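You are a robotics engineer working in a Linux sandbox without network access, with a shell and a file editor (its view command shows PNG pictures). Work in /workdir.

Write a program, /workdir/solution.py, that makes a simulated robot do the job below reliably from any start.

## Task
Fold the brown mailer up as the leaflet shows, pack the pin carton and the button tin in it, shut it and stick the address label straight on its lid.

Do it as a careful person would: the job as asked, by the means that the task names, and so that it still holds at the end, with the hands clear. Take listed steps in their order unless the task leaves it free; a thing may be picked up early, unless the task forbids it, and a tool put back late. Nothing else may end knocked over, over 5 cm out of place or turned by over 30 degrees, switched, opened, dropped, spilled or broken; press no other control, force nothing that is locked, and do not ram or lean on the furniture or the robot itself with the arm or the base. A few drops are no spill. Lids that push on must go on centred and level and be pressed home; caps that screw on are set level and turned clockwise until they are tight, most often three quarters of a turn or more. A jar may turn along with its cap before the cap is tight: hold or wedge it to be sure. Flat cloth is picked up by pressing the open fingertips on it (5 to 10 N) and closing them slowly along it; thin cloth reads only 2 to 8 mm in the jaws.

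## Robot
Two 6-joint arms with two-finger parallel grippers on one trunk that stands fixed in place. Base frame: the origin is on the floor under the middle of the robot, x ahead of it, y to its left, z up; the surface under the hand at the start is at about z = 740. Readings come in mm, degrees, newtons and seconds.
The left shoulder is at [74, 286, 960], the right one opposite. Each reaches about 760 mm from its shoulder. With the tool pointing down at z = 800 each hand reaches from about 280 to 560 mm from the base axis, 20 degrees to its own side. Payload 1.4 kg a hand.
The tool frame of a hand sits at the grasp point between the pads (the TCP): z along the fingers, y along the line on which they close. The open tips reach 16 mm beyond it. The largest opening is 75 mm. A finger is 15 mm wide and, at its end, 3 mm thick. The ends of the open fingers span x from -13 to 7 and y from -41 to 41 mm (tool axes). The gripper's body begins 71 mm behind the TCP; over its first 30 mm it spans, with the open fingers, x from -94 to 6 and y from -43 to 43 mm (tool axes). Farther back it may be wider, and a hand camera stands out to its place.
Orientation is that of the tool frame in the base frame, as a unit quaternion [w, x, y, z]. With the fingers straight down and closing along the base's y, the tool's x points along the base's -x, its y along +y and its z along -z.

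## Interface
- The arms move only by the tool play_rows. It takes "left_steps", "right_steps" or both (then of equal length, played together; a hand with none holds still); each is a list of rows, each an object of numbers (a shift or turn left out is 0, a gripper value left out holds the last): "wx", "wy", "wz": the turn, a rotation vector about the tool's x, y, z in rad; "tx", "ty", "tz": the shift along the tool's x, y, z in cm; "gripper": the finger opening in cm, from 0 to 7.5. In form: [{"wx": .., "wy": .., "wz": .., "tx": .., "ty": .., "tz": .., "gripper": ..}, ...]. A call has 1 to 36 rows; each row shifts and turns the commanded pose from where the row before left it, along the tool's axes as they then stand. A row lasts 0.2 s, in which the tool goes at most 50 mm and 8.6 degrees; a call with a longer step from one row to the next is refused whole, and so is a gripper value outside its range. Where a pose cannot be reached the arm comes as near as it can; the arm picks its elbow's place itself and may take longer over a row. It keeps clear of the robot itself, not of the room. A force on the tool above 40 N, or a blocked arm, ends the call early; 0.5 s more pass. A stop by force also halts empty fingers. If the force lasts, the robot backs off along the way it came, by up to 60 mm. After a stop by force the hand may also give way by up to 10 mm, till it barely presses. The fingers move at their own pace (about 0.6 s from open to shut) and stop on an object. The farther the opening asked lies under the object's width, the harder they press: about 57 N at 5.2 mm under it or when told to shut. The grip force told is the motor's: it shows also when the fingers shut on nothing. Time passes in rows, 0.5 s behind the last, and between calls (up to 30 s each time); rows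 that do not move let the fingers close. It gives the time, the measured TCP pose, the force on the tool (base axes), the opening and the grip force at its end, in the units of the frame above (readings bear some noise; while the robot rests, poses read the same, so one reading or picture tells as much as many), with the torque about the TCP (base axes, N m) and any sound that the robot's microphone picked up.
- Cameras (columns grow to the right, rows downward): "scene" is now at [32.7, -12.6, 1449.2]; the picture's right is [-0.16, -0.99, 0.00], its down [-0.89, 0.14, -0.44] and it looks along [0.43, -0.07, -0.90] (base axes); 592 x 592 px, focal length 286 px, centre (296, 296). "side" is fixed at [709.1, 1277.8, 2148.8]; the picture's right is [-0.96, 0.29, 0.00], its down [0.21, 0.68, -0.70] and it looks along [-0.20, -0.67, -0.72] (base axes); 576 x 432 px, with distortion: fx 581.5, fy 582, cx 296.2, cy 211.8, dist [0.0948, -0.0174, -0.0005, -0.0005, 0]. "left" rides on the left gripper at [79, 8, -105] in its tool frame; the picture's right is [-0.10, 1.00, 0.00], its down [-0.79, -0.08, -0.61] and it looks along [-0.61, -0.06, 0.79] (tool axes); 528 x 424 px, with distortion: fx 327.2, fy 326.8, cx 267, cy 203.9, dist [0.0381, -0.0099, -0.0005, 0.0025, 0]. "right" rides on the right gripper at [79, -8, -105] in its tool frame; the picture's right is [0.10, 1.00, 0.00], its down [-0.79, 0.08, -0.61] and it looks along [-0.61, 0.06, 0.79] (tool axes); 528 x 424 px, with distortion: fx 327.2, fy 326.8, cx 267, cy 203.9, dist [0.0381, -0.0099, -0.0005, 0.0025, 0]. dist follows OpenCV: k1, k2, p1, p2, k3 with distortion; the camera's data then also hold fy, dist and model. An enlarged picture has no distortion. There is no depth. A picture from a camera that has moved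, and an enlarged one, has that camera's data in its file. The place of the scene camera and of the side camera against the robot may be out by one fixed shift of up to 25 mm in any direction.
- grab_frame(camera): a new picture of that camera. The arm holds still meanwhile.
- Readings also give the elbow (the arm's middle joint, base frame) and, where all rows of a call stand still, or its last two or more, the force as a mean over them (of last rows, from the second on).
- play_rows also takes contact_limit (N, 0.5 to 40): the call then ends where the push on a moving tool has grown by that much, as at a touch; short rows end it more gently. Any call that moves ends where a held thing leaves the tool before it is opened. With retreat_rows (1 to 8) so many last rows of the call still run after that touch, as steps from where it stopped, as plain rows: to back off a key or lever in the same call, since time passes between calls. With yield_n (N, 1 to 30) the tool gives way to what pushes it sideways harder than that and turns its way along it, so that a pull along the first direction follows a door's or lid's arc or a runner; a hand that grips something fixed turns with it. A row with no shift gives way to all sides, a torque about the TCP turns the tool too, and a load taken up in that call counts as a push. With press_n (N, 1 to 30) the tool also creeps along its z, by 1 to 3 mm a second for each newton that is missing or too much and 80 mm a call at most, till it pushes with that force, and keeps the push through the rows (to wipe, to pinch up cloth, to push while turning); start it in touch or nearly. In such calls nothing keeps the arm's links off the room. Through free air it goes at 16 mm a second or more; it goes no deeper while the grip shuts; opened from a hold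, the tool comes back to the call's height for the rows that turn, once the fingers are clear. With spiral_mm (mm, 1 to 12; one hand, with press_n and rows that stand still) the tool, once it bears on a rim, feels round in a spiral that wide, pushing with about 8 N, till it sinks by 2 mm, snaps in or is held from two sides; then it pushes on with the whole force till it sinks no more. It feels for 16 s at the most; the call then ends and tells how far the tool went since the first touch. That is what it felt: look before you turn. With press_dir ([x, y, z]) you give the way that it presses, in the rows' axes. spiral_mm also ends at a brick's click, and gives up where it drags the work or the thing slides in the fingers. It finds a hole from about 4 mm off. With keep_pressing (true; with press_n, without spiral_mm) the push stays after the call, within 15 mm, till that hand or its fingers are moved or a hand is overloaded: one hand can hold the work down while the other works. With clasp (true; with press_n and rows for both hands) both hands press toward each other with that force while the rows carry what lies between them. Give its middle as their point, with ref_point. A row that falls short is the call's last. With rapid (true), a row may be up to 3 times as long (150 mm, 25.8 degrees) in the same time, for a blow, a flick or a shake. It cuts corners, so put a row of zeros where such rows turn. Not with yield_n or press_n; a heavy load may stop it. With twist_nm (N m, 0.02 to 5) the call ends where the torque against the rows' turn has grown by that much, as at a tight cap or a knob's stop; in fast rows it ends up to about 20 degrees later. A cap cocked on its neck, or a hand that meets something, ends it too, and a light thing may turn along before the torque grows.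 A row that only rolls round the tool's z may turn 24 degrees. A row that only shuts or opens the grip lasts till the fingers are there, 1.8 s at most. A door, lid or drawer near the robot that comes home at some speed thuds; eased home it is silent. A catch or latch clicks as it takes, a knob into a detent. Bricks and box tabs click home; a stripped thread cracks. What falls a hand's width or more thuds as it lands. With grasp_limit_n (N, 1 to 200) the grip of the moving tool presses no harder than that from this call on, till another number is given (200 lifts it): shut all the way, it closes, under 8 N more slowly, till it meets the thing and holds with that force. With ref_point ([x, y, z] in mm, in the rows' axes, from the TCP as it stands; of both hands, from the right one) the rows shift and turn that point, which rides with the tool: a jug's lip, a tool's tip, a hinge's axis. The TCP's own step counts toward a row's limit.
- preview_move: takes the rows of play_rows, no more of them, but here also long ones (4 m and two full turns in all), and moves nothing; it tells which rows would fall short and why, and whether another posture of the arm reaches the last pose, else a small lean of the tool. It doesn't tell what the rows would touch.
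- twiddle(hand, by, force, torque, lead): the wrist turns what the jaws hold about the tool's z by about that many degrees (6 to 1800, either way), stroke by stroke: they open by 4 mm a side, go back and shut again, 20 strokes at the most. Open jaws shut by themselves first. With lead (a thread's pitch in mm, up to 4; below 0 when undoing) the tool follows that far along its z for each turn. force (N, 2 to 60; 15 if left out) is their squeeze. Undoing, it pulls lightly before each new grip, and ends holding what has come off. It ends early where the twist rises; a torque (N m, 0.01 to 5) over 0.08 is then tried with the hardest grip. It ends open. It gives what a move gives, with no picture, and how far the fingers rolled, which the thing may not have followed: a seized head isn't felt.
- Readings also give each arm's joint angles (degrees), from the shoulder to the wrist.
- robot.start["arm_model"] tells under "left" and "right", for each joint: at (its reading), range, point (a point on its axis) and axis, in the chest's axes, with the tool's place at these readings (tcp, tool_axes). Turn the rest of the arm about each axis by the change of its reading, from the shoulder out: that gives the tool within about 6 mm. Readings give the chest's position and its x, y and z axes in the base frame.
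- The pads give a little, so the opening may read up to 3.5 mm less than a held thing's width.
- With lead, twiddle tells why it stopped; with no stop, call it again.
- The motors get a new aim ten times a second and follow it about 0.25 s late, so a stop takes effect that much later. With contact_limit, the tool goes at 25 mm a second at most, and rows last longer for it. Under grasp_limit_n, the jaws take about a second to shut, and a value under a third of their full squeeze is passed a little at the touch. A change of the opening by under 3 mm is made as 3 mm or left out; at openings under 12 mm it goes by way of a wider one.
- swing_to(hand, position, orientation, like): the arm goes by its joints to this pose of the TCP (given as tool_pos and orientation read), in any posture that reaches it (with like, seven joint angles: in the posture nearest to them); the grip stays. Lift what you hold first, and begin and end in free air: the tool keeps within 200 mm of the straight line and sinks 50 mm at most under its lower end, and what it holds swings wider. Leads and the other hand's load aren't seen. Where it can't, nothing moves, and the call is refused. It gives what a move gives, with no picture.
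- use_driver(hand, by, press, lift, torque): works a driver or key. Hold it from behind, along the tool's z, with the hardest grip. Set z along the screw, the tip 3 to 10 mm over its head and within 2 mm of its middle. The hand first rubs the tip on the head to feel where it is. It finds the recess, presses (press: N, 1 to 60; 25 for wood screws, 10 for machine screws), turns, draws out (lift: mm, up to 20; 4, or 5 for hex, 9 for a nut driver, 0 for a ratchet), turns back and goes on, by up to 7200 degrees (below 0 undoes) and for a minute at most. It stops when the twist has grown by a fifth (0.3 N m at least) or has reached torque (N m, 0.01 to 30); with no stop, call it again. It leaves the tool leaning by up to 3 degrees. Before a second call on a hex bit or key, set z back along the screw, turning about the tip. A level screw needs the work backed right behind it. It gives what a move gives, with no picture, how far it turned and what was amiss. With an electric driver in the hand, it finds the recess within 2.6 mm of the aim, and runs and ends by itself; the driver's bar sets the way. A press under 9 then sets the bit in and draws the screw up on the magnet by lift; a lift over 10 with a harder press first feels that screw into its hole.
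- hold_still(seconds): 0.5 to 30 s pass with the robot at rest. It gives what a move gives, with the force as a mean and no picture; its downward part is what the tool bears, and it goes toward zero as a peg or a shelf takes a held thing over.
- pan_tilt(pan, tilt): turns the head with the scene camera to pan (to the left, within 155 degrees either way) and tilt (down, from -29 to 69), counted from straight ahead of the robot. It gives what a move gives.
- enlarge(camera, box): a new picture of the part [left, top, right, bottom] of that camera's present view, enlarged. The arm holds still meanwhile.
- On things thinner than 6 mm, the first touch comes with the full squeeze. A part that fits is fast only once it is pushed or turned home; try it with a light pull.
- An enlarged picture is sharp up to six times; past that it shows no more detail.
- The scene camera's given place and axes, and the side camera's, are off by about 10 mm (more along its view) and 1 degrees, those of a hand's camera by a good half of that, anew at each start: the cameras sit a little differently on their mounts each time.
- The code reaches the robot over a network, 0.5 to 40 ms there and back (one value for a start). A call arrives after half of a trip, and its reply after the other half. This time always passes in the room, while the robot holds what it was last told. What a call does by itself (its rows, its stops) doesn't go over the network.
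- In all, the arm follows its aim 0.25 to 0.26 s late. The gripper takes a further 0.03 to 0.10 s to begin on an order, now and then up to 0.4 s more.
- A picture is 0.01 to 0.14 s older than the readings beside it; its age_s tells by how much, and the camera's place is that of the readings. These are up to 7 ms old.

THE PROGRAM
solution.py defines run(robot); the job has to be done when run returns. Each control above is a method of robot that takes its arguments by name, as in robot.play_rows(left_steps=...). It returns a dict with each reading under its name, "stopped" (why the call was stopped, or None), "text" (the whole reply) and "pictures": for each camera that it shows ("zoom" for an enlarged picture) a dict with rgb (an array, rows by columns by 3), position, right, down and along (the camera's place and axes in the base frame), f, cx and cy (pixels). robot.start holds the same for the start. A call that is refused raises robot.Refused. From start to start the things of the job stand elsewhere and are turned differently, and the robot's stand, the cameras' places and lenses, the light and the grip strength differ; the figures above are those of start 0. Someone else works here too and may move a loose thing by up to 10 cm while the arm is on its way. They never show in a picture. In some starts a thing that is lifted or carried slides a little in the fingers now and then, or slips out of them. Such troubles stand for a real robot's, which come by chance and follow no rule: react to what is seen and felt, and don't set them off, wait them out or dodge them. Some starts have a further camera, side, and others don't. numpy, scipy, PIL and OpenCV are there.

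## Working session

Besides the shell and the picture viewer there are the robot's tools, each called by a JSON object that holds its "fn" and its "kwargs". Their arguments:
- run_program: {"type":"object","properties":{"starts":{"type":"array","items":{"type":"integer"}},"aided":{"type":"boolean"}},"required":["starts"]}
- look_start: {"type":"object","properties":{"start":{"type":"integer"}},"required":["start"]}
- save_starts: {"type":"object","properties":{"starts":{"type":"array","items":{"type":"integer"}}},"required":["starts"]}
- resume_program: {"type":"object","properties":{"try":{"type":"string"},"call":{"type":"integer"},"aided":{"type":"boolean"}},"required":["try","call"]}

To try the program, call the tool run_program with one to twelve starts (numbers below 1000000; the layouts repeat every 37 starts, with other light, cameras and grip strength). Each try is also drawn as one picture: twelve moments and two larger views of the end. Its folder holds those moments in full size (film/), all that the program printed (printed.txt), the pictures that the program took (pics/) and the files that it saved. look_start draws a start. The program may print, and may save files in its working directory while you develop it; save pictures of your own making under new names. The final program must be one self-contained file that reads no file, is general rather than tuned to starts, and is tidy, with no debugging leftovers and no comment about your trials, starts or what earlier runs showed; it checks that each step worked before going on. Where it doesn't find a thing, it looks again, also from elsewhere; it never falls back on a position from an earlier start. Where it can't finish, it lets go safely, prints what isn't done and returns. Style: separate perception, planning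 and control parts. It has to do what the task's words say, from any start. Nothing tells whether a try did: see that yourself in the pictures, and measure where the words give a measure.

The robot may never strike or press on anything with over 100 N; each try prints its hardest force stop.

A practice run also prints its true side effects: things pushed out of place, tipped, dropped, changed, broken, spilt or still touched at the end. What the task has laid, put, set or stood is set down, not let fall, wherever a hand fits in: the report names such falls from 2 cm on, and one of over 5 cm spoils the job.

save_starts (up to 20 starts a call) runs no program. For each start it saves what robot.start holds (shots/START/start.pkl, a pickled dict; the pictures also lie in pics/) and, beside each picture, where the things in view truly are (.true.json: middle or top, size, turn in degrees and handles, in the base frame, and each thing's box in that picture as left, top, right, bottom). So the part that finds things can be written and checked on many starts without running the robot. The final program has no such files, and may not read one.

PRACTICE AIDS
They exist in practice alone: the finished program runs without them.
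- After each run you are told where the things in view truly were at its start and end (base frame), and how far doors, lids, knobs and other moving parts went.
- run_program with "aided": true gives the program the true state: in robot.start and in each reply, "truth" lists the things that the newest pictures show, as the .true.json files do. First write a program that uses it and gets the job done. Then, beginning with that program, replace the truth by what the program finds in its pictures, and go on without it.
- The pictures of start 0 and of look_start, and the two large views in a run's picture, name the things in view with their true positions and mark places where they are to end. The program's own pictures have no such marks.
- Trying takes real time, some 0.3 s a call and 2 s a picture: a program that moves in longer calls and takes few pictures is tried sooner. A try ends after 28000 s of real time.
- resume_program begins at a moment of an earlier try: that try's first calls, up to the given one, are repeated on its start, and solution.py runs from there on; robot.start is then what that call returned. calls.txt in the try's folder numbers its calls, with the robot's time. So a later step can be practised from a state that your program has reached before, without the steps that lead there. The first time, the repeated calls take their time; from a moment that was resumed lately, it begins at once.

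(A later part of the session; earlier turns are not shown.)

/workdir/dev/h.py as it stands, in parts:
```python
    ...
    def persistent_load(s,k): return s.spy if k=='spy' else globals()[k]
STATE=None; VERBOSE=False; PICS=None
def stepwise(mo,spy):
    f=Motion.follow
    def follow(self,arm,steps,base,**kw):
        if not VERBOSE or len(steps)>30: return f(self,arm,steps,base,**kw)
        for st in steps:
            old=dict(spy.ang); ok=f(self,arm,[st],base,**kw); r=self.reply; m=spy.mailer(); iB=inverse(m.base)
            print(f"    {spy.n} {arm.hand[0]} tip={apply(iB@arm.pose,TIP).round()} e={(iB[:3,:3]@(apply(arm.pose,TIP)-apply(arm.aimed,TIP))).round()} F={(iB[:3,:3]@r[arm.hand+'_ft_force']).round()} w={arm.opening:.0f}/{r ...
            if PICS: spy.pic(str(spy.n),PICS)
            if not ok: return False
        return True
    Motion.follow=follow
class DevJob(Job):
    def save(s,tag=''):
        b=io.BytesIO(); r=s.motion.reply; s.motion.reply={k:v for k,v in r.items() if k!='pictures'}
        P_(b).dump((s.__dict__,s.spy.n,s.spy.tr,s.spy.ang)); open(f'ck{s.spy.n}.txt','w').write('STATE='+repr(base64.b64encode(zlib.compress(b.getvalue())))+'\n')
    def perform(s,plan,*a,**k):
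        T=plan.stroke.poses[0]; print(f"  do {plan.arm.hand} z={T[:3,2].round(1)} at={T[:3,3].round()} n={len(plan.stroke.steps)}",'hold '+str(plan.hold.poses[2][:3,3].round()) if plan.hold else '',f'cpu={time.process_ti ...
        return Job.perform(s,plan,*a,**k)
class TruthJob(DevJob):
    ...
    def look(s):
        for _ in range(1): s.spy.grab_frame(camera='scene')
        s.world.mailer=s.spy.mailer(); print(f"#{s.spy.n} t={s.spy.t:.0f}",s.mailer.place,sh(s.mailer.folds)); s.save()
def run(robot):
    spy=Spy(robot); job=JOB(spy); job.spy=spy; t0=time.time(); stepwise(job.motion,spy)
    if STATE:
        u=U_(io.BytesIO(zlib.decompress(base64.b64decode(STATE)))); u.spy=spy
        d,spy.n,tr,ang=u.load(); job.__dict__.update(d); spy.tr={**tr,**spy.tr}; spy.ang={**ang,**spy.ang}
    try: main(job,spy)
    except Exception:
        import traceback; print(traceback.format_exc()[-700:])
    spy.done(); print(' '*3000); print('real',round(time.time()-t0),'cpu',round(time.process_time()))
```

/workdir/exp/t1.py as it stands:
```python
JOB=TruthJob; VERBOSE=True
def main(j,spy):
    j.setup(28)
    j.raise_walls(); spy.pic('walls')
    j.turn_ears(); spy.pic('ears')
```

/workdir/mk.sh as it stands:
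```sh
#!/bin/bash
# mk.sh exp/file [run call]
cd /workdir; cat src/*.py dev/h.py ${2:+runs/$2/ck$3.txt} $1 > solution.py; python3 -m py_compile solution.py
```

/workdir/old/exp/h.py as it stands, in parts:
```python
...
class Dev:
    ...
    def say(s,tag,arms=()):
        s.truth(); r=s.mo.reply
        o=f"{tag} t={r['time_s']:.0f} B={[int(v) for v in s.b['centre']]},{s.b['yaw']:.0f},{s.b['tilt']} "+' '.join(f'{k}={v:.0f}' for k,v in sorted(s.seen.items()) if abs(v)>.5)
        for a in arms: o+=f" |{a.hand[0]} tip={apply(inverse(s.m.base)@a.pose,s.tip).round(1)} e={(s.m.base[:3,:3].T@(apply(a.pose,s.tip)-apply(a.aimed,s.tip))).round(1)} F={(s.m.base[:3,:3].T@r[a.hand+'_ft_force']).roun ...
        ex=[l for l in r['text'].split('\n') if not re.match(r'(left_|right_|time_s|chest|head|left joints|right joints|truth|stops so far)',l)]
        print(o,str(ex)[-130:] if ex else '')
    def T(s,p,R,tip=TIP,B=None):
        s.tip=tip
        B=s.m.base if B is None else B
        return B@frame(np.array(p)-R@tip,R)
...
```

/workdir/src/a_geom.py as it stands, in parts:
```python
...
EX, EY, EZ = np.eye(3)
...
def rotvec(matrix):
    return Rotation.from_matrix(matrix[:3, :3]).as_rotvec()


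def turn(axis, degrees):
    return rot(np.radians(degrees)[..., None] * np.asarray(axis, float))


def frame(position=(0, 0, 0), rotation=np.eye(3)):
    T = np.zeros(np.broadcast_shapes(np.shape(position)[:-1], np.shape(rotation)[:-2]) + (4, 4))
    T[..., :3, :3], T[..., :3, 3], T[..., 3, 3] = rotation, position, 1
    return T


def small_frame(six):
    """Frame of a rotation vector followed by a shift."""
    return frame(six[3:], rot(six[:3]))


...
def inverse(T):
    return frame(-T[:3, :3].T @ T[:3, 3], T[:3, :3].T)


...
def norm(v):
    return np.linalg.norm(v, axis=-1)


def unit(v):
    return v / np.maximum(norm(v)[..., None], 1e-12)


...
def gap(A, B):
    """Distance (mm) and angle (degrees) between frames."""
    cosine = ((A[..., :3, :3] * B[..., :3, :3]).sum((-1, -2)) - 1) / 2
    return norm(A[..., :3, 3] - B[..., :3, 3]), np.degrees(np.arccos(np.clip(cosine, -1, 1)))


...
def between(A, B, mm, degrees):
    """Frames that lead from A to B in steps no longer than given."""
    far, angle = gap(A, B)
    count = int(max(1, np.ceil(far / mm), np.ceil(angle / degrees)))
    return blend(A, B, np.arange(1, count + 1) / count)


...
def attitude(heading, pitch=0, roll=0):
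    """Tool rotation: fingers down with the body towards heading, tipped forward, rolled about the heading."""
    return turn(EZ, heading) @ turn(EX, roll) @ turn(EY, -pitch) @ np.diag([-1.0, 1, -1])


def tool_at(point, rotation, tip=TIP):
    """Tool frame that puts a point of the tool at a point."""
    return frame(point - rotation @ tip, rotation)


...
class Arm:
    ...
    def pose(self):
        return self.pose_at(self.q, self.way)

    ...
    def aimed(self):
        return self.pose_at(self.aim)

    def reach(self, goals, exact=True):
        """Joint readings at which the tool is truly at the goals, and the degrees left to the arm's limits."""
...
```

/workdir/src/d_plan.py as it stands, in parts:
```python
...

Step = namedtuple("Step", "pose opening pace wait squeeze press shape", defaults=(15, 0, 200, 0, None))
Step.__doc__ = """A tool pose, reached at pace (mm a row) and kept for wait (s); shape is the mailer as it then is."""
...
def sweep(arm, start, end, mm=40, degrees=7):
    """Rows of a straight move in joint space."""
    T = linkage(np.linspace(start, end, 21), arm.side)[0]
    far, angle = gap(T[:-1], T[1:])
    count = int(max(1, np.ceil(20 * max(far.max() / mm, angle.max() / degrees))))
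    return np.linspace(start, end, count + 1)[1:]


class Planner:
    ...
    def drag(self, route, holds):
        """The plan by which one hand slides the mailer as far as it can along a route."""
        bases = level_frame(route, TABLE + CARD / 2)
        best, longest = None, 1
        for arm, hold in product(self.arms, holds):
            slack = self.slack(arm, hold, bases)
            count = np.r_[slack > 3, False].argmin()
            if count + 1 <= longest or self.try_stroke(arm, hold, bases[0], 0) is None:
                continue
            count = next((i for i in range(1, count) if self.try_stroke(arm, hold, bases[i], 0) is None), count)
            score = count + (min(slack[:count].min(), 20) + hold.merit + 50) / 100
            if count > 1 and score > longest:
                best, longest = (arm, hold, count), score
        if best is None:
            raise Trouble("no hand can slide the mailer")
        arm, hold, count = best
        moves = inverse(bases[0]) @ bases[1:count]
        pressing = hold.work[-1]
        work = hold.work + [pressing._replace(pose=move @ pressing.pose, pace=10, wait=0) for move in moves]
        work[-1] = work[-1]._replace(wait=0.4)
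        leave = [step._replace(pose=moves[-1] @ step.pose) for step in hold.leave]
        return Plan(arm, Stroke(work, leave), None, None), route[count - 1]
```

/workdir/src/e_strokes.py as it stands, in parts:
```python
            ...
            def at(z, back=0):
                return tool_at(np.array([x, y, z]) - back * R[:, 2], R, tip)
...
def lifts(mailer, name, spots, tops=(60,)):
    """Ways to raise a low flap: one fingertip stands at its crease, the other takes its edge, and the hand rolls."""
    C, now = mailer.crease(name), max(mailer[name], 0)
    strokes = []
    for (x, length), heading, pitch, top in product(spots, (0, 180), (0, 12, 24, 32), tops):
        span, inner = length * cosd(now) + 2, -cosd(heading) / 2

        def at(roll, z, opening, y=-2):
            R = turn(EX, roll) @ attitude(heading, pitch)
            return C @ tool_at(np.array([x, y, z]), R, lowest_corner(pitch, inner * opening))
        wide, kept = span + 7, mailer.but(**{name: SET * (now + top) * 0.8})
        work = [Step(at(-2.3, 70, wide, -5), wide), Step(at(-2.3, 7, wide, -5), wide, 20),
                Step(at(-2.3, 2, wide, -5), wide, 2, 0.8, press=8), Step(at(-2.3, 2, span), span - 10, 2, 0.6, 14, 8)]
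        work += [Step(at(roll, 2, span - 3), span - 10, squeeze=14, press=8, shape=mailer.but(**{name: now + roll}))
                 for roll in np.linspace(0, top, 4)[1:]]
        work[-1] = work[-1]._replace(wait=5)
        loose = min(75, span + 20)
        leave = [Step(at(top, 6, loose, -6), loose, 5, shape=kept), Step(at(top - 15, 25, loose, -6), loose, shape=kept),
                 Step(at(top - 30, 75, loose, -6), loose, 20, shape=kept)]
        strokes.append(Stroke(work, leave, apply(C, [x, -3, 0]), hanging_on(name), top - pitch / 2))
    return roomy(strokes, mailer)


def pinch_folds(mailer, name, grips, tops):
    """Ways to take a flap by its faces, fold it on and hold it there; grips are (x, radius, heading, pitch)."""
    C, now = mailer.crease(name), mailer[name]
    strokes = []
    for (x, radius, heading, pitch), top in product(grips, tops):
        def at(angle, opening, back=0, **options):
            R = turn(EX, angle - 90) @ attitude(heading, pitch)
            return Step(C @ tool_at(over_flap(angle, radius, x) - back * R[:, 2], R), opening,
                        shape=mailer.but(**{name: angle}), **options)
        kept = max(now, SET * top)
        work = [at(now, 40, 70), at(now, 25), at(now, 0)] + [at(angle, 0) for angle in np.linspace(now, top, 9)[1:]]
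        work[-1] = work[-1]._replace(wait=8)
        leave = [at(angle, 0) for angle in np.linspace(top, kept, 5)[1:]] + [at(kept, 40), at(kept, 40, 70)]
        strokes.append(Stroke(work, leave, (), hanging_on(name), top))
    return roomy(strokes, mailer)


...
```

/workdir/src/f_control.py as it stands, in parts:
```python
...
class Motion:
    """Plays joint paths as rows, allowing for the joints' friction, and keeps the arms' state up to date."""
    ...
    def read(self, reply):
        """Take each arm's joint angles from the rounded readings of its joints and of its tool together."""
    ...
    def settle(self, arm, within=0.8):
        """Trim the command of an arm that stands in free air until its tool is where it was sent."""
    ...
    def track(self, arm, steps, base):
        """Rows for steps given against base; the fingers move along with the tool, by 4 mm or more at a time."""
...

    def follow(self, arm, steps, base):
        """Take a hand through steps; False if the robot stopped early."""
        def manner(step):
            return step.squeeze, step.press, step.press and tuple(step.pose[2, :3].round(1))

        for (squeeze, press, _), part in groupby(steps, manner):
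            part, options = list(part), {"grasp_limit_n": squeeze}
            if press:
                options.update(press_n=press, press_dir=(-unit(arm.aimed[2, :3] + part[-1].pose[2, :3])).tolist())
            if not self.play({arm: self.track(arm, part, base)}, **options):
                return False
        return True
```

```bash
cd /workdir && python3 - <<'E'
p='src/f_control.py'; s=open(p).read()
s=s[:s.index("    def follow")]+'''    def haul(self, arm, options):
        """Send a pressing hand beyond its aim until it has got there against the table's friction."""
        goal, q = arm.aimed, arm.aim
        for _ in range(4):
            shift = (goal - arm.pose)[:3, 3] * [1, 1, 0]
            twist = np.degrees(rotvec(goal @ inverse(arm.pose))[2])
            beyond = frame(arm.aimed[:3, 3] + shift, turn(EZ, twist) @ arm.aimed[:3, :3])
            rows, slack = arm.reach(between(arm.aimed, beyond, 6, 3))
            if norm(shift) + 2 * abs(twist) < 5 or slack.min() < -3 or gap(beyond, goal)[0] > 45:
                break
            if not self.play({arm: [(row, None) for row in rows]}, **options):
                return
        self.play({arm: [(q, None)] * 3}, **options)

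    def follow(self, arm, steps, base):
        """Take a hand through steps; False if the robot stopped early."""
        def manner(step):
            return step.squeeze, step.press, step.exact, step.press and tuple(step.pose[2, :3].round(1))

        for (squeeze, press, exact, _), part in groupby(steps, manner):
            part, options = list(part), {"grasp_limit_n": squeeze}
            if press:
                options.update(press_n=press, press_dir=(-unit(arm.aimed[2, :3] + part[-1].pose[2, :3])).tolist())
            if not self.play({arm: self.track(arm, part, base)}, **options):
                return False
            if exact and press:
                self.haul(arm, options)
            elif exact:
                self.settle(arm)
        return True
'''
open(p,'w').write(s)
p='src/d_plan.py'; s=open(p).read()
s=s.replace('squeeze press shape", defaults=(15, 0, 200, 0, None))','squeeze press exact shape", defaults=(15, 0, 200, 0, False, None))')
s=s.replace("pace=10, wait=0) for move","pace=10, wait=0, press=3) for move").replace("work[-1]._replace(wait=0.4)","work[-1]._replace(exact=True)")
open(p,'w').write(s)
p='src/e_strokes.py'; s=open(p).read()
s=s.replace("Step(at(-2.3, 7, wide, -5), wide, 20)","Step(at(-2.3, 8, wide, -5), wide, 20, exact=True)")
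s=s.replace("at(now, 25), at(now, 0)]","at(now, 25, exact=True), at(now, 0)]")
open(p,'w').write(s)
p='/workdir/dev/h.py'; s=open(p).read()
s=s.replace("print(' '*3000); ","print('='*20); print('\\n'.join(SUM)); pickle.dump(QLOG,open('q.pkl','wb')); ")
s=s.replace("STATE=None;","SUM=[]; QLOG=[]\ndef say(*a): print(*a); SUM.append(' '.join(map(str,a)))\nSTATE=None;")
s=s.replace('''print(f"#{s.spy.n}''','''say(f"#{s.spy.n}''').replace("print(traceback.format_exc()[-700:])","print(traceback.format_exc()); say(traceback.format_exc()[-200:])")
s=s.replace("    Motion.follow=follow\n","""    Motion.follow=follow
    pl=Motion.play
    def play(self,tracks,**o):
        ok=pl(self,tracks,**o)
        for a,t in tracks.items(): QLOG.append((spy.n,a.side,'press_n' in o,np.array([q for q,_ in t]),a.q.copy(),self.lead[a.hand].copy(),self.bias[a.hand].copy(),np.array(self.reply[a.hand+'_ft_force'])))
        return ok
    Motion.play=play
""")
open(p,'w').write(s)
E
./mk.sh exp/t1.py
```

```text
(no output)
```

{"fn": "run_program", "kwargs": {"starts": [28], "aided": true}}

```text
start 28: the program ran to its end; ended at 185 s after 130 calls; force stops 1, the hardest at 50 N; side effects: none; picture: runs/030_start28/film.png
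truly, at the start (base frame, mm): brown mailer middle [403.0, -1.0, 741.0], turned -98.0 degrees; pin carton middle [676.0, 223.0, 748.0], turned -140.0 degrees; brown mailer inside top [406.0, -2.0, 743.0], turned -98.0 degrees; button tin middle [388.0, 336.0, 748.0], turned 18.0 degrees; address label middle [608.0, -337.0, 815.0], turned -78.0 degrees; brown mailer right front ear middle [307.0, -103.0, 741.0], turned to -0.0 degrees (shut 90.0, open 0.0); brown mailer left front ear middle [337.0, 122.0, 741.0], turned to -0.0 degrees (shut 90.0, open 0.0); brown mailer right outer wall middle [386.0, -123.0, 741.0], turned to -0.0 degrees (shut 90.0, open 0.0); brown mailer left wall top middle [423.0, 152.0, 741.0], turned to 0.0 degrees (shut 90.0, open 0.0); brown mailer left inner wall middle [427.0, 184.0, 741.0], turned to 0.0 degrees (shut 90.0, open 0.0); brown mailer left outer wall middle [419.0, 120.0, 741.0], turned to -0.0 degrees (shut 90.0, open 0.0); brown mailer right wall top middle [382.0, -155.0, 741.0], turned to 0.0 degrees (shut 90.0, open 0.0); brown mailer front wall middle [321.0, 10.0, 741.0], turned to -0.0 degrees (shut 90.0, open 0.0); brown mailer right inner wall middle [378.0, -186.0, 741.0], turned to 0.0 degrees (shut 90.0, open 0.0); brown mailer right back ear middle [468.0, -125.0, 741.0], turned to 0.0 degrees (shut 90.0, open 0.0); brown mailer left back ear middle [498.0, 101.0, 741.0], turned to 0.0 degrees (shut 90.0, open 0.0)
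truly, at the end (base frame, mm): brown mailer middle [300.0, 18.0, 742.0], turned -89.0 degrees; pin carton middle [676.0, 223.0, 748.0], turned -140.0 degrees; brown mailer inside top [304.0, 18.0, 743.0], turned -89.0 degrees; button tin middle [388.0, 336.0, 748.0], turned 18.0 degrees; address label middle [608.0, -337.0, 815.0], turned -78.0 degrees; brown mailer right outer wall middle [302.0, -105.0, 742.0], turned to -0.0 degrees (shut 90.0, open 0.0); brown mailer front wall middle [218.0, 17.0, 742.0], turned to 0.2 degrees (shut 90.0, open 0.0); brown mailer right front ear middle [220.0, -97.0, 742.0], turned to 0.1 degrees (shut 90.0, open 0.0); brown mailer right wall top middle [302.0, -137.0, 741.0], turned to 0.0 degrees (shut 90.0, open 0.0); brown mailer back wall middle [384.0, 18.0, 742.0], turned to -0.0 degrees (shut 90.0, open 0.0); brown mailer right back ear middle [383.0, -95.0, 742.0], turned to 0.0 degrees (shut 90.0, open 0.0); brown mailer right inner wall middle [302.0, -169.0, 742.0], turned to 0.0 degrees (shut 90.0, open 0.0); brown mailer left outer wall middle [299.0, 140.0, 742.0], turned to 0.1 degrees (shut 90.0, open 0.0); brown mailer left front ear middle [218.0, 130.0, 742.0], turned to 0.1 degrees (shut 90.0, open 0.0); brown mailer lid middle [465.0, 19.0, 742.0], turned to 0.1 degrees (shut 90.0, open 0.0); brown mailer right lid wing middle [467.0, -84.0, 742.0], turned to 0.1 degrees (shut 90.0, open 0.0)
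truly, parts that move: brown mailer right front ear turns from 90 (shut) to 0 (open) degrees: -0 at the start, -0 to 0.1 on the way, 0.1 at the end; brown mailer left front ear turns from 90 (shut) to 0 (open) degrees: -0 at the start, -0 to 0.1 on the way, 0.1 at the end; brown mailer right outer wall turns from 90 (shut) to 0 (open) degrees: -0 at the start, -0 to 0.5 on the way, -0 at the end; brown mailer left wall top turns from 90 (shut) to 0 (open) degrees: 0 at the start, 0 to 0 on the way, -0 at the end; brown mailer left inner wall turns from 90 (shut) to 0 (open) degrees: 0 at the start, 0 to 0 on the way, -0 at the end; brown mailer left outer wall turns from 90 (shut) to 0 (open) degrees: -0 at the start, -0 to 0.2 on the way, 0.1 at the end; brown mailer right wall top turns from 90 (shut) to 0 (open) degrees: 0 at the start, 0 to 0 on the way, 0 at the end; brown mailer front wall turns from 90 (shut) to 0 (open) degrees: -0 at the start, -0.1 to 0.8 on the way, 0.2 at the end
-8. -20.] F=[-2.  4. -1.] w=75/0 B=[ 1. -3.],1,0 
    112 r tip=[-39. -83.  72.] e=[  4.  -7. -24.] F=[-3.  4. -1.] w=75/0 B=[ 1. -2.],1,0 
#113 t=160 [366.   9. -95.] 
  do right z=[-0.5  0.  -0.8] at=[ 38. -83.  86.] n=10  cpu=8
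    121 r tip=[ 42. -51. -20.] e=[ 16. -17. -30.] F=[ 1. -5. -3.] w=67/0 B=[  0. -51.],5,72 
    122 r tip=[ 44. -50. -35.] e=[ 15. -22. -40.] F=[  2. -10.  10.] w=66/0 B=[ -1. -57.],5,70 
    123 r tip=[ 42. -36. -35.] e=[ 13. -14. -40.] F=[ 3. -6.  5.] w=49/0 B=[ -2. -62.],5,73 
    124 r tip=[ 42. -42. -18.] e=[  9. -32. -33.] F=[  1. -10.  16.] w=48/0 B=[ -4. -70.],4,44 
    125 r tip=[ 41. -37.   6.] e=[  8. -35. -17.] F=[ -1. -13.  11.] w=48/0 B=[ -4. -71.],2,22 
    126 r tip=[ 40. -21.  24.] e=[  6. -21.  -4.] F=[ 1. -6. 12.] w=48/0 B=[ -4. -64.],1,2 
    127 r tip=[ 36. -24.  36.] e=[  2. -22.  -4.] F=[-3.  4. 24.] w=73/0 B=[ -5. -62.],1,0 
    128 r tip=[ 39. -35.  25.] e=[  5. -28. -29.] F=[ 1.  1. 16.] w=73/0 B=[ -4. -67.],3,16 
    129 r tip=[ 40. -23.  35.] e=[  9.  -8. -62.] F=[-1.  4. -2.] w=75/0 B=[ -3. -67.],6,0 
#130 t=185 [300.  18. -89.] 
Traceback (most recent call last):
  File "solution.py", line 1113, in run
    try: main(job,spy)
         ~~~~^^^^^^^^^
  File "solution.py", line 1120, in main
    j.raise_walls(); spy.pic('walls')
    ~~~~~~~~~~~~~^^
  File "solution.py", line 996, in raise_walls
    self.achieve(f"lifting the {name} wall", lambda: self.mailer[name] > 28,
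    ~~~~~~~~~~~~^^^^^^^^^^^^^^^^^^^^^^^^^^^^^^^^^^^^^^^^^^^^^^^^^^^^^^^^^^^^
  File "solution.py", line 978, in achieve
    raise Trouble(what + " did not work")
<run_path>.Trouble: lifting the front wall did not work

   ^^^^^^^^^^^^^^^^^^^^^^^^^^^^^^^^^^^^^^^^^^^^^^^^^^^^^^^
  File "solution.py", line 978, in achieve
    raise Trouble(what + " did not work")
<run_path>.Trouble: lifting the front wall did not work

====================
#12 t=19 [402.  -1. -98.] 
#24 t=32 [390.  -2. -97.] 
#36 t=45 [378.  -3. -97.] 
#53 t=75 [372.  -5. -97.] 
#70 t=100 [371.  -3. -96.] 
#79 t=112 [371.  10. -97.] 
#96 t=136 [368.  10. -96.] 
#113 t=160 [366.   9. -95.] 
#130 t=185 [300.  18. -89.] 
   ^^^^^^^^^^^^^^^^^^^^^^^^^^^^^^^^^^^^^^^^^^^^^^^^^^^^^^^
  File "solution.py", line 978, in achieve
    raise Trouble(what + " did not work")
<run_path>.Trouble: lifting the front wall did not work

real 195 cpu 8
```

```bash
cd /workdir && sed -n 1,52p runs/030_start28/printed.txt | cut -c1-150
```

```text
  do left z=[ 0.1  0.  -1. ] at=[-3.  0. 91.] n=6  cpu=3
    6 l tip=[ 4. -1. 15.] e=[-3. -1.  7.] F=[-1. -0.  1.] w=62/0 B=[0. 0.],0,0 
    7 l tip=[5. 0. 1.] e=[-2.  0. -4.] F=[-4. -4.  8.] w=62/0 B=[0. 0.],0,0 
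    9 l tip=[ 8. -0.  1.] e=[ 1.  1. -4.] F=[1. 0. 6.] w=62/0 B=[0. 0.],0,0 
    10 l tip=[ 5. -2. 18.] e=[-1. -2.  6.] F=[ 2.  3. -2.] w=62/0 B=[ 0. -1.],0,0 
    11 l tip=[ 1.  0. 82.] e=[ 2. -1.  7.] F=[ 0.  1. -2.] w=62/0 B=[ 0. -1.],0,0 
#12 t=19 [402.  -1. -98.] 
  do left z=[ 0.1  0.  -1. ] at=[-3.  0. 91.] n=6  cpu=5
    17 l tip=[ 2. -4.  7.] e=[-5. -4. -1.] F=[-0. -0.  1.] w=62/0 B=[0. 0.],0,0 
    18 l tip=[ 3. -1.  1.] e=[-4. -1. -4.] F=[ 0. -0. 10.] w=62/0 B=[0. 0.],0,0 
    21 l tip=[ 4. -6.  2.] e=[-2.  3. -3.] F=[-3. -4.  4.] w=62/0 B=[  3. -11.],1,0 
    22 l tip=[  3. -10.  11.] e=[-4. -2. -2.] F=[ 3.  5. -2.] w=62/0 B=[  3. -12.],1,0 
    23 l tip=[-3. -8. 71.] e=[-2.  1. -4.] F=[ 1.  1. -3.] w=62/0 B=[  3. -12.],1,0 
#24 t=32 [390.  -2. -97.] 
  do left z=[ 0.1  0.  -1. ] at=[-3.  0. 91.] n=6  cpu=6
    29 l tip=[ 5. -2.  9.] e=[-2. -2.  1.] F=[-1. -0.  3.] w=62/0 B=[0. 0.],0,0 
    30 l tip=[ 6. -1.  1.] e=[-0. -1. -4.] F=[ 2.  5. 11.] w=62/0 B=[0. 0.],0,0 
    33 l tip=[ 6. -6.  2.] e=[ 1.  2. -3.] F=[-4. -3.  4.] w=62/0 B=[  3. -12.],0,0 
    34 l tip=[ 7. -9. 12.] e=[ 1. -1. -1.] F=[ 1.  0. -3.] w=62/0 B=[  2. -12.],0,0 
    35 l tip=[  4. -10.  74.] e=[ 5. -2. -1.] F=[ 1. -1. -2.] w=62/0 B=[  2. -12.],0,0 
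#36 t=45 [378.  -3. -97.] 
  do right z=[-0.5  0.  -0.8] at=[ 38. -83.  86.] n=10  cpu=7
    44 r tip=[ 30. -82.  10.] e=[0. 1. 0.] F=[-2.  0. -4.] w=67/0 B=[ 0. -0.],0,0 
    45 r tip=[ 32. -85.   5.] e=[-2.  2.  1.] F=[-1.  1. -2.] w=67/0 B=[-5.  4.],0,0 
    46 r tip=[ 32. -86.   6.] e=[-2.  2.  1.] F=[ 2. -1. -1.] w=52/0 B=[-5.  6.],0,0 
    47 r tip=[ 24. -81.  12.] e=[-11.   8.  -3.] F=[ 3. -1. 13.] w=49/0 B=[-5. 11.],0,0 
    48 r tip=[ 25. -74.  21.] e=[-9.  5. -2.] F=[ 1. -2.  8.] w=49/0 B=[-4.  8.],0,0 
    49 r tip=[ 25. -63.  26.] e=[-5. -5. -3.] F=[ 2. -0. 12.] w=48/0 B=[-0. -5.],0,0 
    50 r tip=[ 26. -67.  38.] e=[-4. -8. -2.] F=[-3.  5.  1.] w=75/0 B=[-0. -5.],0,0 
    51 r tip=[ 28. -72.  38.] e=[  1.  -5. -16.] F=[-2.  6. -1.] w=75/0 B=[ 3. -6.],0,0 
    52 r tip=[ 28. -77.  79.] e=[  1.  -4. -18.] F=[-2.  4. -2.] w=75/0 B=[ 3. -6.],0,0 
#53 t=75 [372.  -5. -97.] 
  do right z=[-0.5  0.  -0.8] at=[-32. -83.  86.] n=10  cpu=7
    61 r tip=[-39. -83.   4.] e=[ 2. -1. -6.] F=[-2.  1.  1.] w=67/0 B=[-0.  0.],0,0 
    62 r tip=[-39. -84.   3.] e=[-4.  3. -1.] F=[-0. -0.  5.] w=67/1 B=[-6.  4.],0,0 
    63 r tip=[-40. -85.   4.] e=[-5.  3. -1.] F=[ 3. -2.  4.] w=52/3 B=[-6.  6.],0,0 
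    64 r tip=[-39. -87.  12.] e=[-9.  4. -3.] F=[ 4. -1. 13.] w=49/0 B=[-10.  13.],-1,0 
    65 r tip=[-38. -81.  21.] e=[-8.  4. -2.] F=[ 1. -1.  8.] w=49/0 B=[-10.  13.],-1,0 
    66 r tip=[-39. -70.  25.] e=[-6. -5. -3.] F=[ 2.  1. 10.] w=48/0 B=[-8.  2.],0,0 
    67 r tip=[-38. -74.  37.] e=[-6. -8. -3.] F=[-2.  4.  5.] w=75/0 B=[-8.  2.],0,0 
    68 r tip=[-36. -79.  35.] e=[  4.  -9. -19.] F=[-2.  4. -1.] w=75/0 B=[-2. -1.],1,0 
    69 r tip=[-35. -84.  75.] e=[  5.  -7. -22.] F=[-2.  4. -1.] w=75/0 B=[-2. -1.],1,0 
#70 t=100 [371.  -3. -96.] 
  do right z=[-0.5  0.  -0.8] at=[-32. -83.  86.] n=10  cpu=7
   ! 75 ['stopped in row 4 (right hand): the force on the tool passed its limit at 50 N (the readings are from after the stop); the commanded pose is 
    75 r tip=[-26. -91.   3.] e=[-0.  0.  1.] F=[-1. -0.  6.] w=67/0 B=[-9.  8.],-1,0 
    76 r tip=[-24. -67.  40.] e=[ 3. -4. -0.] F=[ 4. -8.  3.] w=75/0 B=[-13.  -0.],-1,0 
    77 r tip=[-19. -79.  54.] e=[ 7. -8.  0.] F=[-3.  5. -1.] w=75/0 B=[-13.  -1.],-1,0 
    78 r tip=[-23. -83.  96.] e=[ 4. -6. -1.] F=[-3.  5.  0.] w=75/0 B=[-13.  -1.],-1,0 
#79 t=112 [371.  10. -97.] 
  do right z=[-0.5  0.  -0.8] at=[-32. -83.  86.] n=10  cpu=7
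    87 r tip=[-40. -83.   9.] e=[ 1. -0. -1.] F=[-4.  2. -3.] w=67/0 B=[0. 0.],0,0 
```

View /workdir/runs/030_start28/film.png

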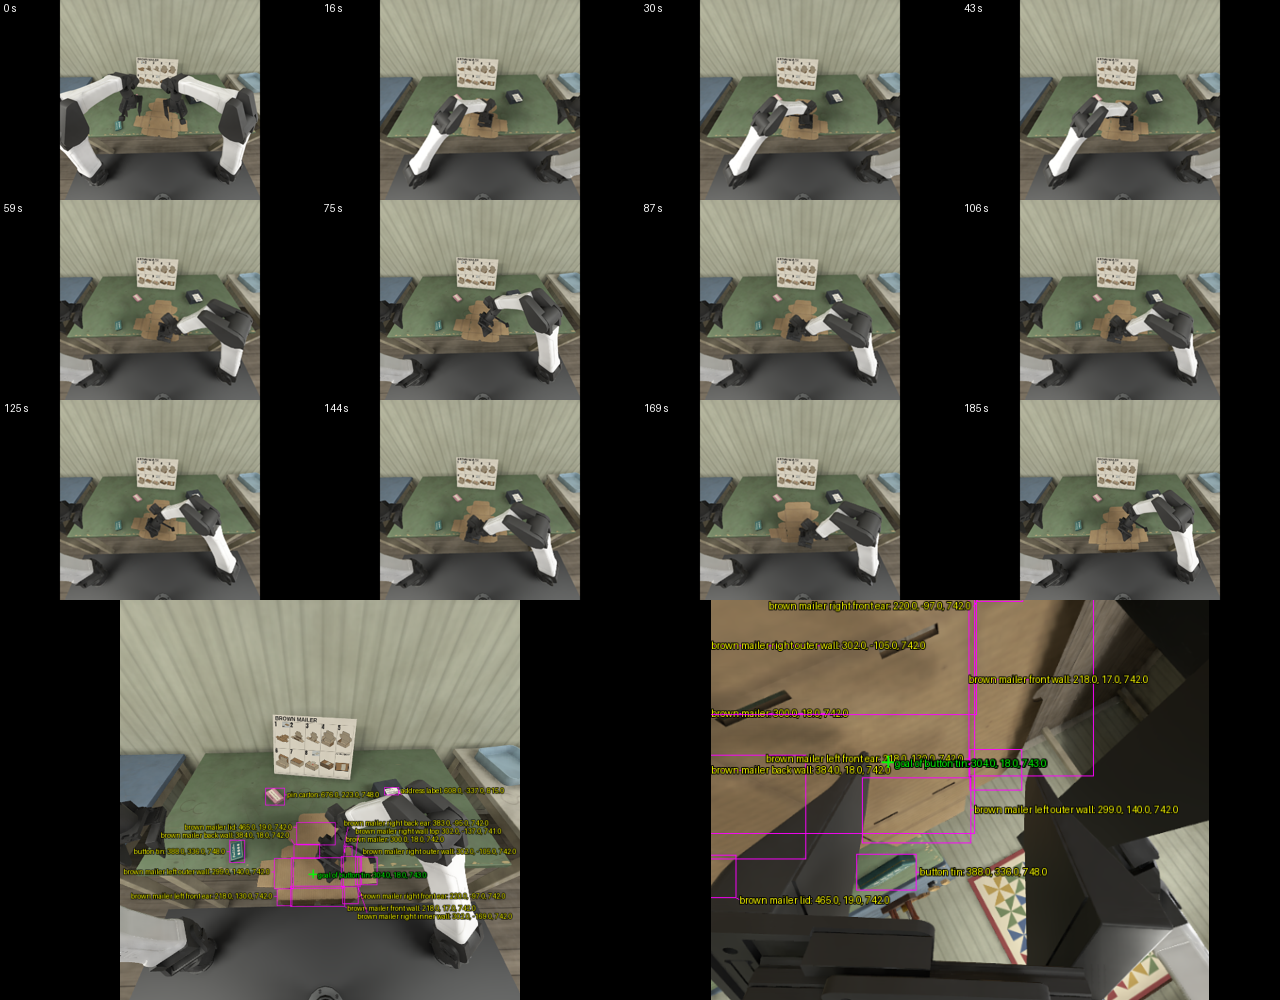

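```bash
cd /workdir && cat > exp/t2.py <<'E'
JOB=TruthJob
def main(j,spy):
    mo=j.motion; rng=np.random.default_rng(1)
    for k in range(70):
        tr={}
        for a in j.arms:
            while True:
                if k%5==0: T=tool_at(rng.uniform([300,170,900],[480,330,1000])*[1,a.side,1],attitude(rng.uniform(-60,20)*a.side,rng.uniform(0,45),rng.uniform(-30,30)))
                else: T=a.aimed@small_frame(rng.normal(0,1,6)*np.r_[[.01]*3,[3]*3]*[10,1,3,.4][k%5-1])
                q,sl=a.reach(T)
                if sl>5 and T[2,3]>870: break
            tr[a]=[(r,None) for r in sweep(a,a.aim,q,20,6)]
        mo.play(tr)
E
./mk.sh exp/t2.py
```

```text
(no output)
```

{"fn": "run_program", "kwargs": {"starts": [28,1,9], "aided": true}}

```text
start 28: the program ran to its end; ended at 89 s after 70 calls; force stops 0; side effects: none; picture: runs/031_start28/film.png
truly, at the start (base frame, mm): brown mailer middle [403.0, -1.0, 741.0], turned -98.0 degrees; pin carton middle [676.0, 223.0, 748.0], turned -140.0 degrees; brown mailer inside top [406.0, -2.0, 743.0], turned -98.0 degrees; button tin middle [388.0, 336.0, 748.0], turned 18.0 degrees; address label middle [608.0, -337.0, 815.0], turned -78.0 degrees; brown mailer right front ear middle [307.0, -103.0, 741.0], turned to -0.0 degrees (shut 90.0, open 0.0); brown mailer left front ear middle [337.0, 122.0, 741.0], turned to -0.0 degrees (shut 90.0, open 0.0); brown mailer right outer wall middle [386.0, -123.0, 741.0], turned to -0.0 degrees (shut 90.0, open 0.0); brown mailer left wall top middle [423.0, 152.0, 741.0], turned to 0.0 degrees (shut 90.0, open 0.0); brown mailer left inner wall middle [427.0, 184.0, 741.0], turned to 0.0 degrees (shut 90.0, open 0.0); brown mailer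 left outer wall middle [419.0, 120.0, 741.0], turned to -0.0 degrees (shut 90.0, open 0.0); brown mailer right wall top middle [382.0, -155.0, 741.0], turned to 0.0 degrees (shut 90.0, open 0.0); brown mailer front wall middle [321.0, 10.0, 741.0], turned to -0.0 degrees (shut 90.0, open 0.0); brown mailer right inner wall middle [378.0, -186.0, 741.0], turned to 0.0 degrees (shut 90.0, open 0.0); brown mailer right back ear middle [468.0, -125.0, 741.0], turned to 0.0 degrees (shut 90.0, open 0.0); brown mailer left back ear middle [498.0, 101.0, 741.0], turned to 0.0 degrees (shut 90.0, open 0.0)
truly, at the end (base frame, mm): brown mailer middle [403.0, -1.0, 741.0], turned -98.0 degrees; pin carton middle [676.0, 223.0, 748.0], turned -140.0 degrees; brown mailer inside top [406.0, -2.0, 743.0], turned -98.0 degrees; button tin middle [388.0, 336.0, 748.0], turned 18.0 degrees; address label middle [608.0, -337.0, 815.0], turned -78.0 degrees; brown mailer left front ear middle [337.0, 122.0, 741.0], turned to -0.0 degrees (shut 90.0, open 0.0); brown mailer left inner wall middle [427.0, 184.0, 741.0], turned to 0.0 degrees (shut 90.0, open 0.0); brown mailer right inner wall middle [378.0, -186.0, 741.0], turned to 0.0 degrees (shut 90.0, open 0.0); brown mailer left wall top middle [423.0, 152.0, 741.0], turned to 0.0 degrees (shut 90.0, open 0.0); brown mailer right wall top middle [382.0, -155.0, 741.0], turned to 0.0 degrees (shut 90.0, open 0.0); brown mailer left outer wall middle [419.0, 120.0, 741.0], turned to -0.0 degrees (shut 90.0, open 0.0); brown mailer right outer wall middle [386.0, -123.0, 741.0], turned to -0.0 degrees (shut 90.0, open 0.0); brown mailer right back ear middle [468.0, -125.0, 741.0], turned to 0.0 degrees (shut 90.0, open 0.0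); label feeder middle [648.0, -329.0, 777.0], turned -78.0 degrees; brown mailer right front ear middle [307.0, -103.0, 741.0], turned to -0.0 degrees (shut 90.0, open 0.0); brown mailer front wall middle [321.0, 10.0, 741.0], turned to -0.0 degrees (shut 90.0, open 0.0)
truly, parts that move: brown mailer right front ear turns from 90 (shut) to 0 (open) degrees: -0 at the start, -0 to -0 on the way, -0 at the end; brown mailer left front ear turns from 90 (shut) to 0 (open) degrees: -0 at the start, -0 to -0 on the way, -0 at the end; brown mailer right outer wall turns from 90 (shut) to 0 (open) degrees: -0 at the start, -0 to -0 on the way, -0 at the end; brown mailer left wall top turns from 90 (shut) to 0 (open) degrees: 0 at the start, 0 to 0 on the way, 0 at the end; brown mailer left inner wall turns from 90 (shut) to 0 (open) degrees: 0 at the start, 0 to 0 on the way, 0 at the end; brown mailer left outer wall turns from 90 (shut) to 0 (open) degrees: -0 at the start, -0 to -0 on the way, -0 at the end; brown mailer right wall top turns from 90 (shut) to 0 (open) degrees: 0 at the start, 0 to 0 on the way, 0 at the end; brown mailer front wall turns from 90 (shut) to 0 (open) degrees: -0 at the start, -0 to -0 on the way, -0 at the end
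====================

real 56 cpu 1

start 1: the program ran to its end; ended at 90 s after 70 calls; force stops 0; side effects: none; picture: runs/031_start1/film.png
truly, at the start (base frame, mm): brown mailer middle [483.0, -1.0, 741.0], turned 78.0 degrees; pin carton middle [509.0, 314.0, 748.0], turned -84.0 degrees; brown mailer inside top [479.0, 0.0, 743.0], turned 78.0 degrees; button tin middle [382.0, 321.0, 748.0], turned 32.0 degrees; address label middle [576.0, -236.0, 815.0], turned -57.0 degrees; brown mailer left inner wall middle [444.0, -183.0, 741.0], turned to 0.0 degrees (shut 90.0, open 0.0); brown mailer left wall top middle [451.0, -152.0, 741.0], turned to 0.0 degrees (shut 90.0, open 0.0); brown mailer left back ear middle [380.0, -95.0, 741.0], turned to 0.0 degrees (shut 90.0, open 0.0); brown mailer left outer wall middle [458.0, -120.0, 741.0], turned to -0.0 degrees (shut 90.0, open 0.0); brown mailer left lid wing middle [300.0, -67.0, 741.0], turned to 0.0 degrees (shut 90.0, open 0.0); label feeder middle [610.0, -214.0, 777.0], turned -57.0 degrees
truly, at the end (base frame, mm): brown mailer middle [483.0, -1.0, 741.0], turned 78.0 degrees; pin carton middle [509.0, 314.0, 748.0], turned -84.0 degrees; brown mailer inside top [479.0, 0.0, 743.0], turned 78.0 degrees; button tin middle [382.0, 321.0, 748.0], turned 32.0 degrees; address label middle [576.0, -236.0, 815.0], turned -57.0 degrees; brown mailer right lid wing middle [343.0, 135.0, 741.0], turned to 0.0 degrees (shut 90.0, open 0.0); brown mailer right back ear middle [427.0, 128.0, 741.0], turned to 0.0 degrees (shut 90.0, open 0.0); brown mailer left inner wall middle [444.0, -183.0, 741.0], turned to 0.0 degrees (shut 90.0, open 0.0); brown mailer tuck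 flap middle [246.0, 50.0, 741.0], turned to -0.0 degrees (shut 90.0, open 0.0); brown mailer left wall top middle [451.0, -152.0, 741.0], turned to 0.0 degrees (shut 90.0, open 0.0); brown mailer lid middle [322.0, 34.0, 741.0], turned to -0.0 degrees (shut 90.0, open 0.0); brown mailer right inner wall middle [522.0, 182.0, 741.0], turned to 0.0 degrees (shut 90.0, open 0.0); brown mailer left outer wall middle [458.0, -120.0, 741.0], turned to -0.0 degrees (shut 90.0, open 0.0); label feeder middle [610.0, -214.0, 777.0], turned -57.0 degrees; brown mailer right wall top middle [516.0, 151.0, 741.0], turned to 0.0 degrees (shut 90.0, open 0.0); brown mailer left back ear middle [380.0, -95.0, 741.0], turned to 0.0 degrees (shut 90.0, open 0.0)
truly, parts that move: brown mailer left inner wall turns from 90 (shut) to 0 (open) degrees: 0 at the start, 0 to 0 on the way, 0 at the end; brown mailer left wall top turns from 90 (shut) to 0 (open) degrees: 0 at the start, 0 to 0 on the way, 0 at the end; brown mailer left back ear turns from 90 (shut) to 0 (open) degrees: 0 at the start, 0 to 0 on the way, 0 at the end; brown mailer left outer wall turns from 90 (shut) to 0 (open) degrees: -0 at the start, -0 to -0 on the way, -0 at the end; brown mailer left lid wing turns from 90 (shut) to 0 (open) degrees: 0 at the start, 0 to 0 on the way, 0 at the end; brown mailer right lid wing turns from 90 (shut) to 0 (open) degrees: 0 at the start, 0 to 0 on the way, 0 at the end; brown mailer right inner wall turns from 90 (shut) to 0 (open) degrees: 0 at the start, 0 to 0 on the way, 0 at the end; brown mailer right back ear turns from 90 (shut) to 0 (open) degrees: 0 at the start, 0 to 0 on the way, 0 at the end
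====================

real 56 cpu 1

start 9: the program ran to its end; ended at 89 s after 70 calls; force stops 0; side effects: none; picture: runs/031_start9/film.png
truly, at the start (base frame, mm): brown mailer middle [393.0, 115.0, 741.0], turned -86.0 degrees; pin carton middle [398.0, 413.0, 748.0], turned -155.0 degrees; brown mailer inside top [396.0, 116.0, 743.0], turned -86.0 degrees; button tin middle [491.0, 296.0, 748.0], turned 179.0 degrees; address label middle [513.0, -124.0, 815.0], turned -119.0 degrees; brown mailer left inner wall middle [379.0, 302.0, 741.0], turned to 0.0 degrees (shut 90.0, open 0.0); brown mailer left wall top middle [382.0, 270.0, 741.0], turned to 0.0 degrees (shut 90.0, open 0.0); brown mailer right front ear middle [319.0, -4.0, 741.0], turned to -0.0 degrees (shut 90.0, open 0.0); brown mailer left outer wall middle [384.0, 238.0, 741.0], turned to -0.0 degrees (shut 90.0, open 0.0); brown mailer left front ear middle [303.0, 223.0, 741.0], turned to -0.0 degrees (shut 90.0, open 0.0); brown mailer front wall middle [310.0, 110.0, 741.0], turned to 0.0 degrees (shut 90.0, open 0.0); brown mailer right outer wall middle [401.0, -7.0, 741.0], turned to -0.0 degrees (shut 90.0, open 0.0); brown mailer left back ear middle [466.0, 235.0, 741.0], turned to 0.0 degrees (shut 90.0, open 0.0); brown mailer right wall top middle [403.0, -39.0, 741.0], turned to 0.0 degrees (shut 90.0, open 0.0); brown mailer right inner wall middle [406.0, -71.0, 741.0], turned to 0.0 degrees (shut 90.0, open 0.0); brown mailer left lid wing middle [550.0, 230.0, 741.0], turned to 0.0 degrees (shut 90.0, open 0.0)
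truly, at the end (base frame, mm): brown mailer middle [393.0, 115.0, 741.0], turned -86.0 degrees; pin carton middle [398.0, 413.0, 748.0], turned -155.0 degrees; brown mailer inside top [396.0, 116.0, 743.0], turned -86.0 degrees; button tin middle [491.0, 296.0, 748.0], turned 179.0 degrees; address label middle [513.0, -124.0, 815.0], turned -119.0 degrees; brown mailer left front ear middle [303.0, 223.0, 741.0], turned to -0.0 degrees (shut 90.0, open 0.0); brown mailer left wall top middle [382.0, 270.0, 741.0], turned to 0.0 degrees (shut 90.0, open 0.0); brown mailer left inner wall middle [379.0, 302.0, 741.0], turned to 0.0 degrees (shut 90.0, open 0.0); brown mailer left outer wall middle [384.0, 238.0, 741.0], turned to -0.0 degrees (shut 90.0, open 0.0); brown mailer front wall middle [310.0, 110.0, 741.0], turned to 0.0 degrees (shut 90.0, open 0.0); brown mailer left back ear middle [466.0, 235.0, 741.0], turned to 0.0 degrees (shut 90.0, open 0.0); label feeder middle [549.0, -144.0, 777.0], turned -119.0 degrees; brown mailer back wall middle [475.0, 121.0, 741.0], turned to -0.0 degrees (shut 90.0, open 0.0); brown mailer left lid wing middle [550.0, 230.0, 741.0], turned to 0.0 degrees (shut 90.0, open 0.0); brown mailer right inner wall middle [406.0, -71.0, 741.0], turned to 0.0 degrees (shut 90.0, open 0.0); brown mailer right front ear middle [319.0, -4.0, 741.0], turned to -0.0 degrees (shut 90.0, open 0.0)
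truly, parts that move: brown mailer left inner wall turns from 90 (shut) to 0 (open) degrees: 0 at the start, 0 to 0 on the way, 0 at the end; brown mailer left wall top turns from 90 (shut) to 0 (open) degrees: 0 at the start, 0 to 0 on the way, 0 at the end; brown mailer right front ear turns from 90 (shut) to 0 (open) degrees: -0 at the start, -0 to -0 on the way, -0 at the end; brown mailer left outer wall turns from 90 (shut) to 0 (open) degrees: -0 at the start, -0 to -0 on the way, -0 at the end; brown mailer left front ear turns from 90 (shut) to 0 (open) degrees: -0 at the start, -0 to -0 on the way, -0 at the end; brown mailer front wall turns from 90 (shut) to 0 (open) degrees: 0 at the start, 0 to 0 on the way, 0 at the end; brown mailer right outer wall turns from 90 (shut) to 0 (open) degrees: -0 at the start, -0 to -0 on the way, -0 at the end; brown mailer left back ear turns from 90 (shut) to 0 (open) degrees: 0 at the start, 0 to 0 on the way, 0 at the end
====================

real 57 cpu 1
```

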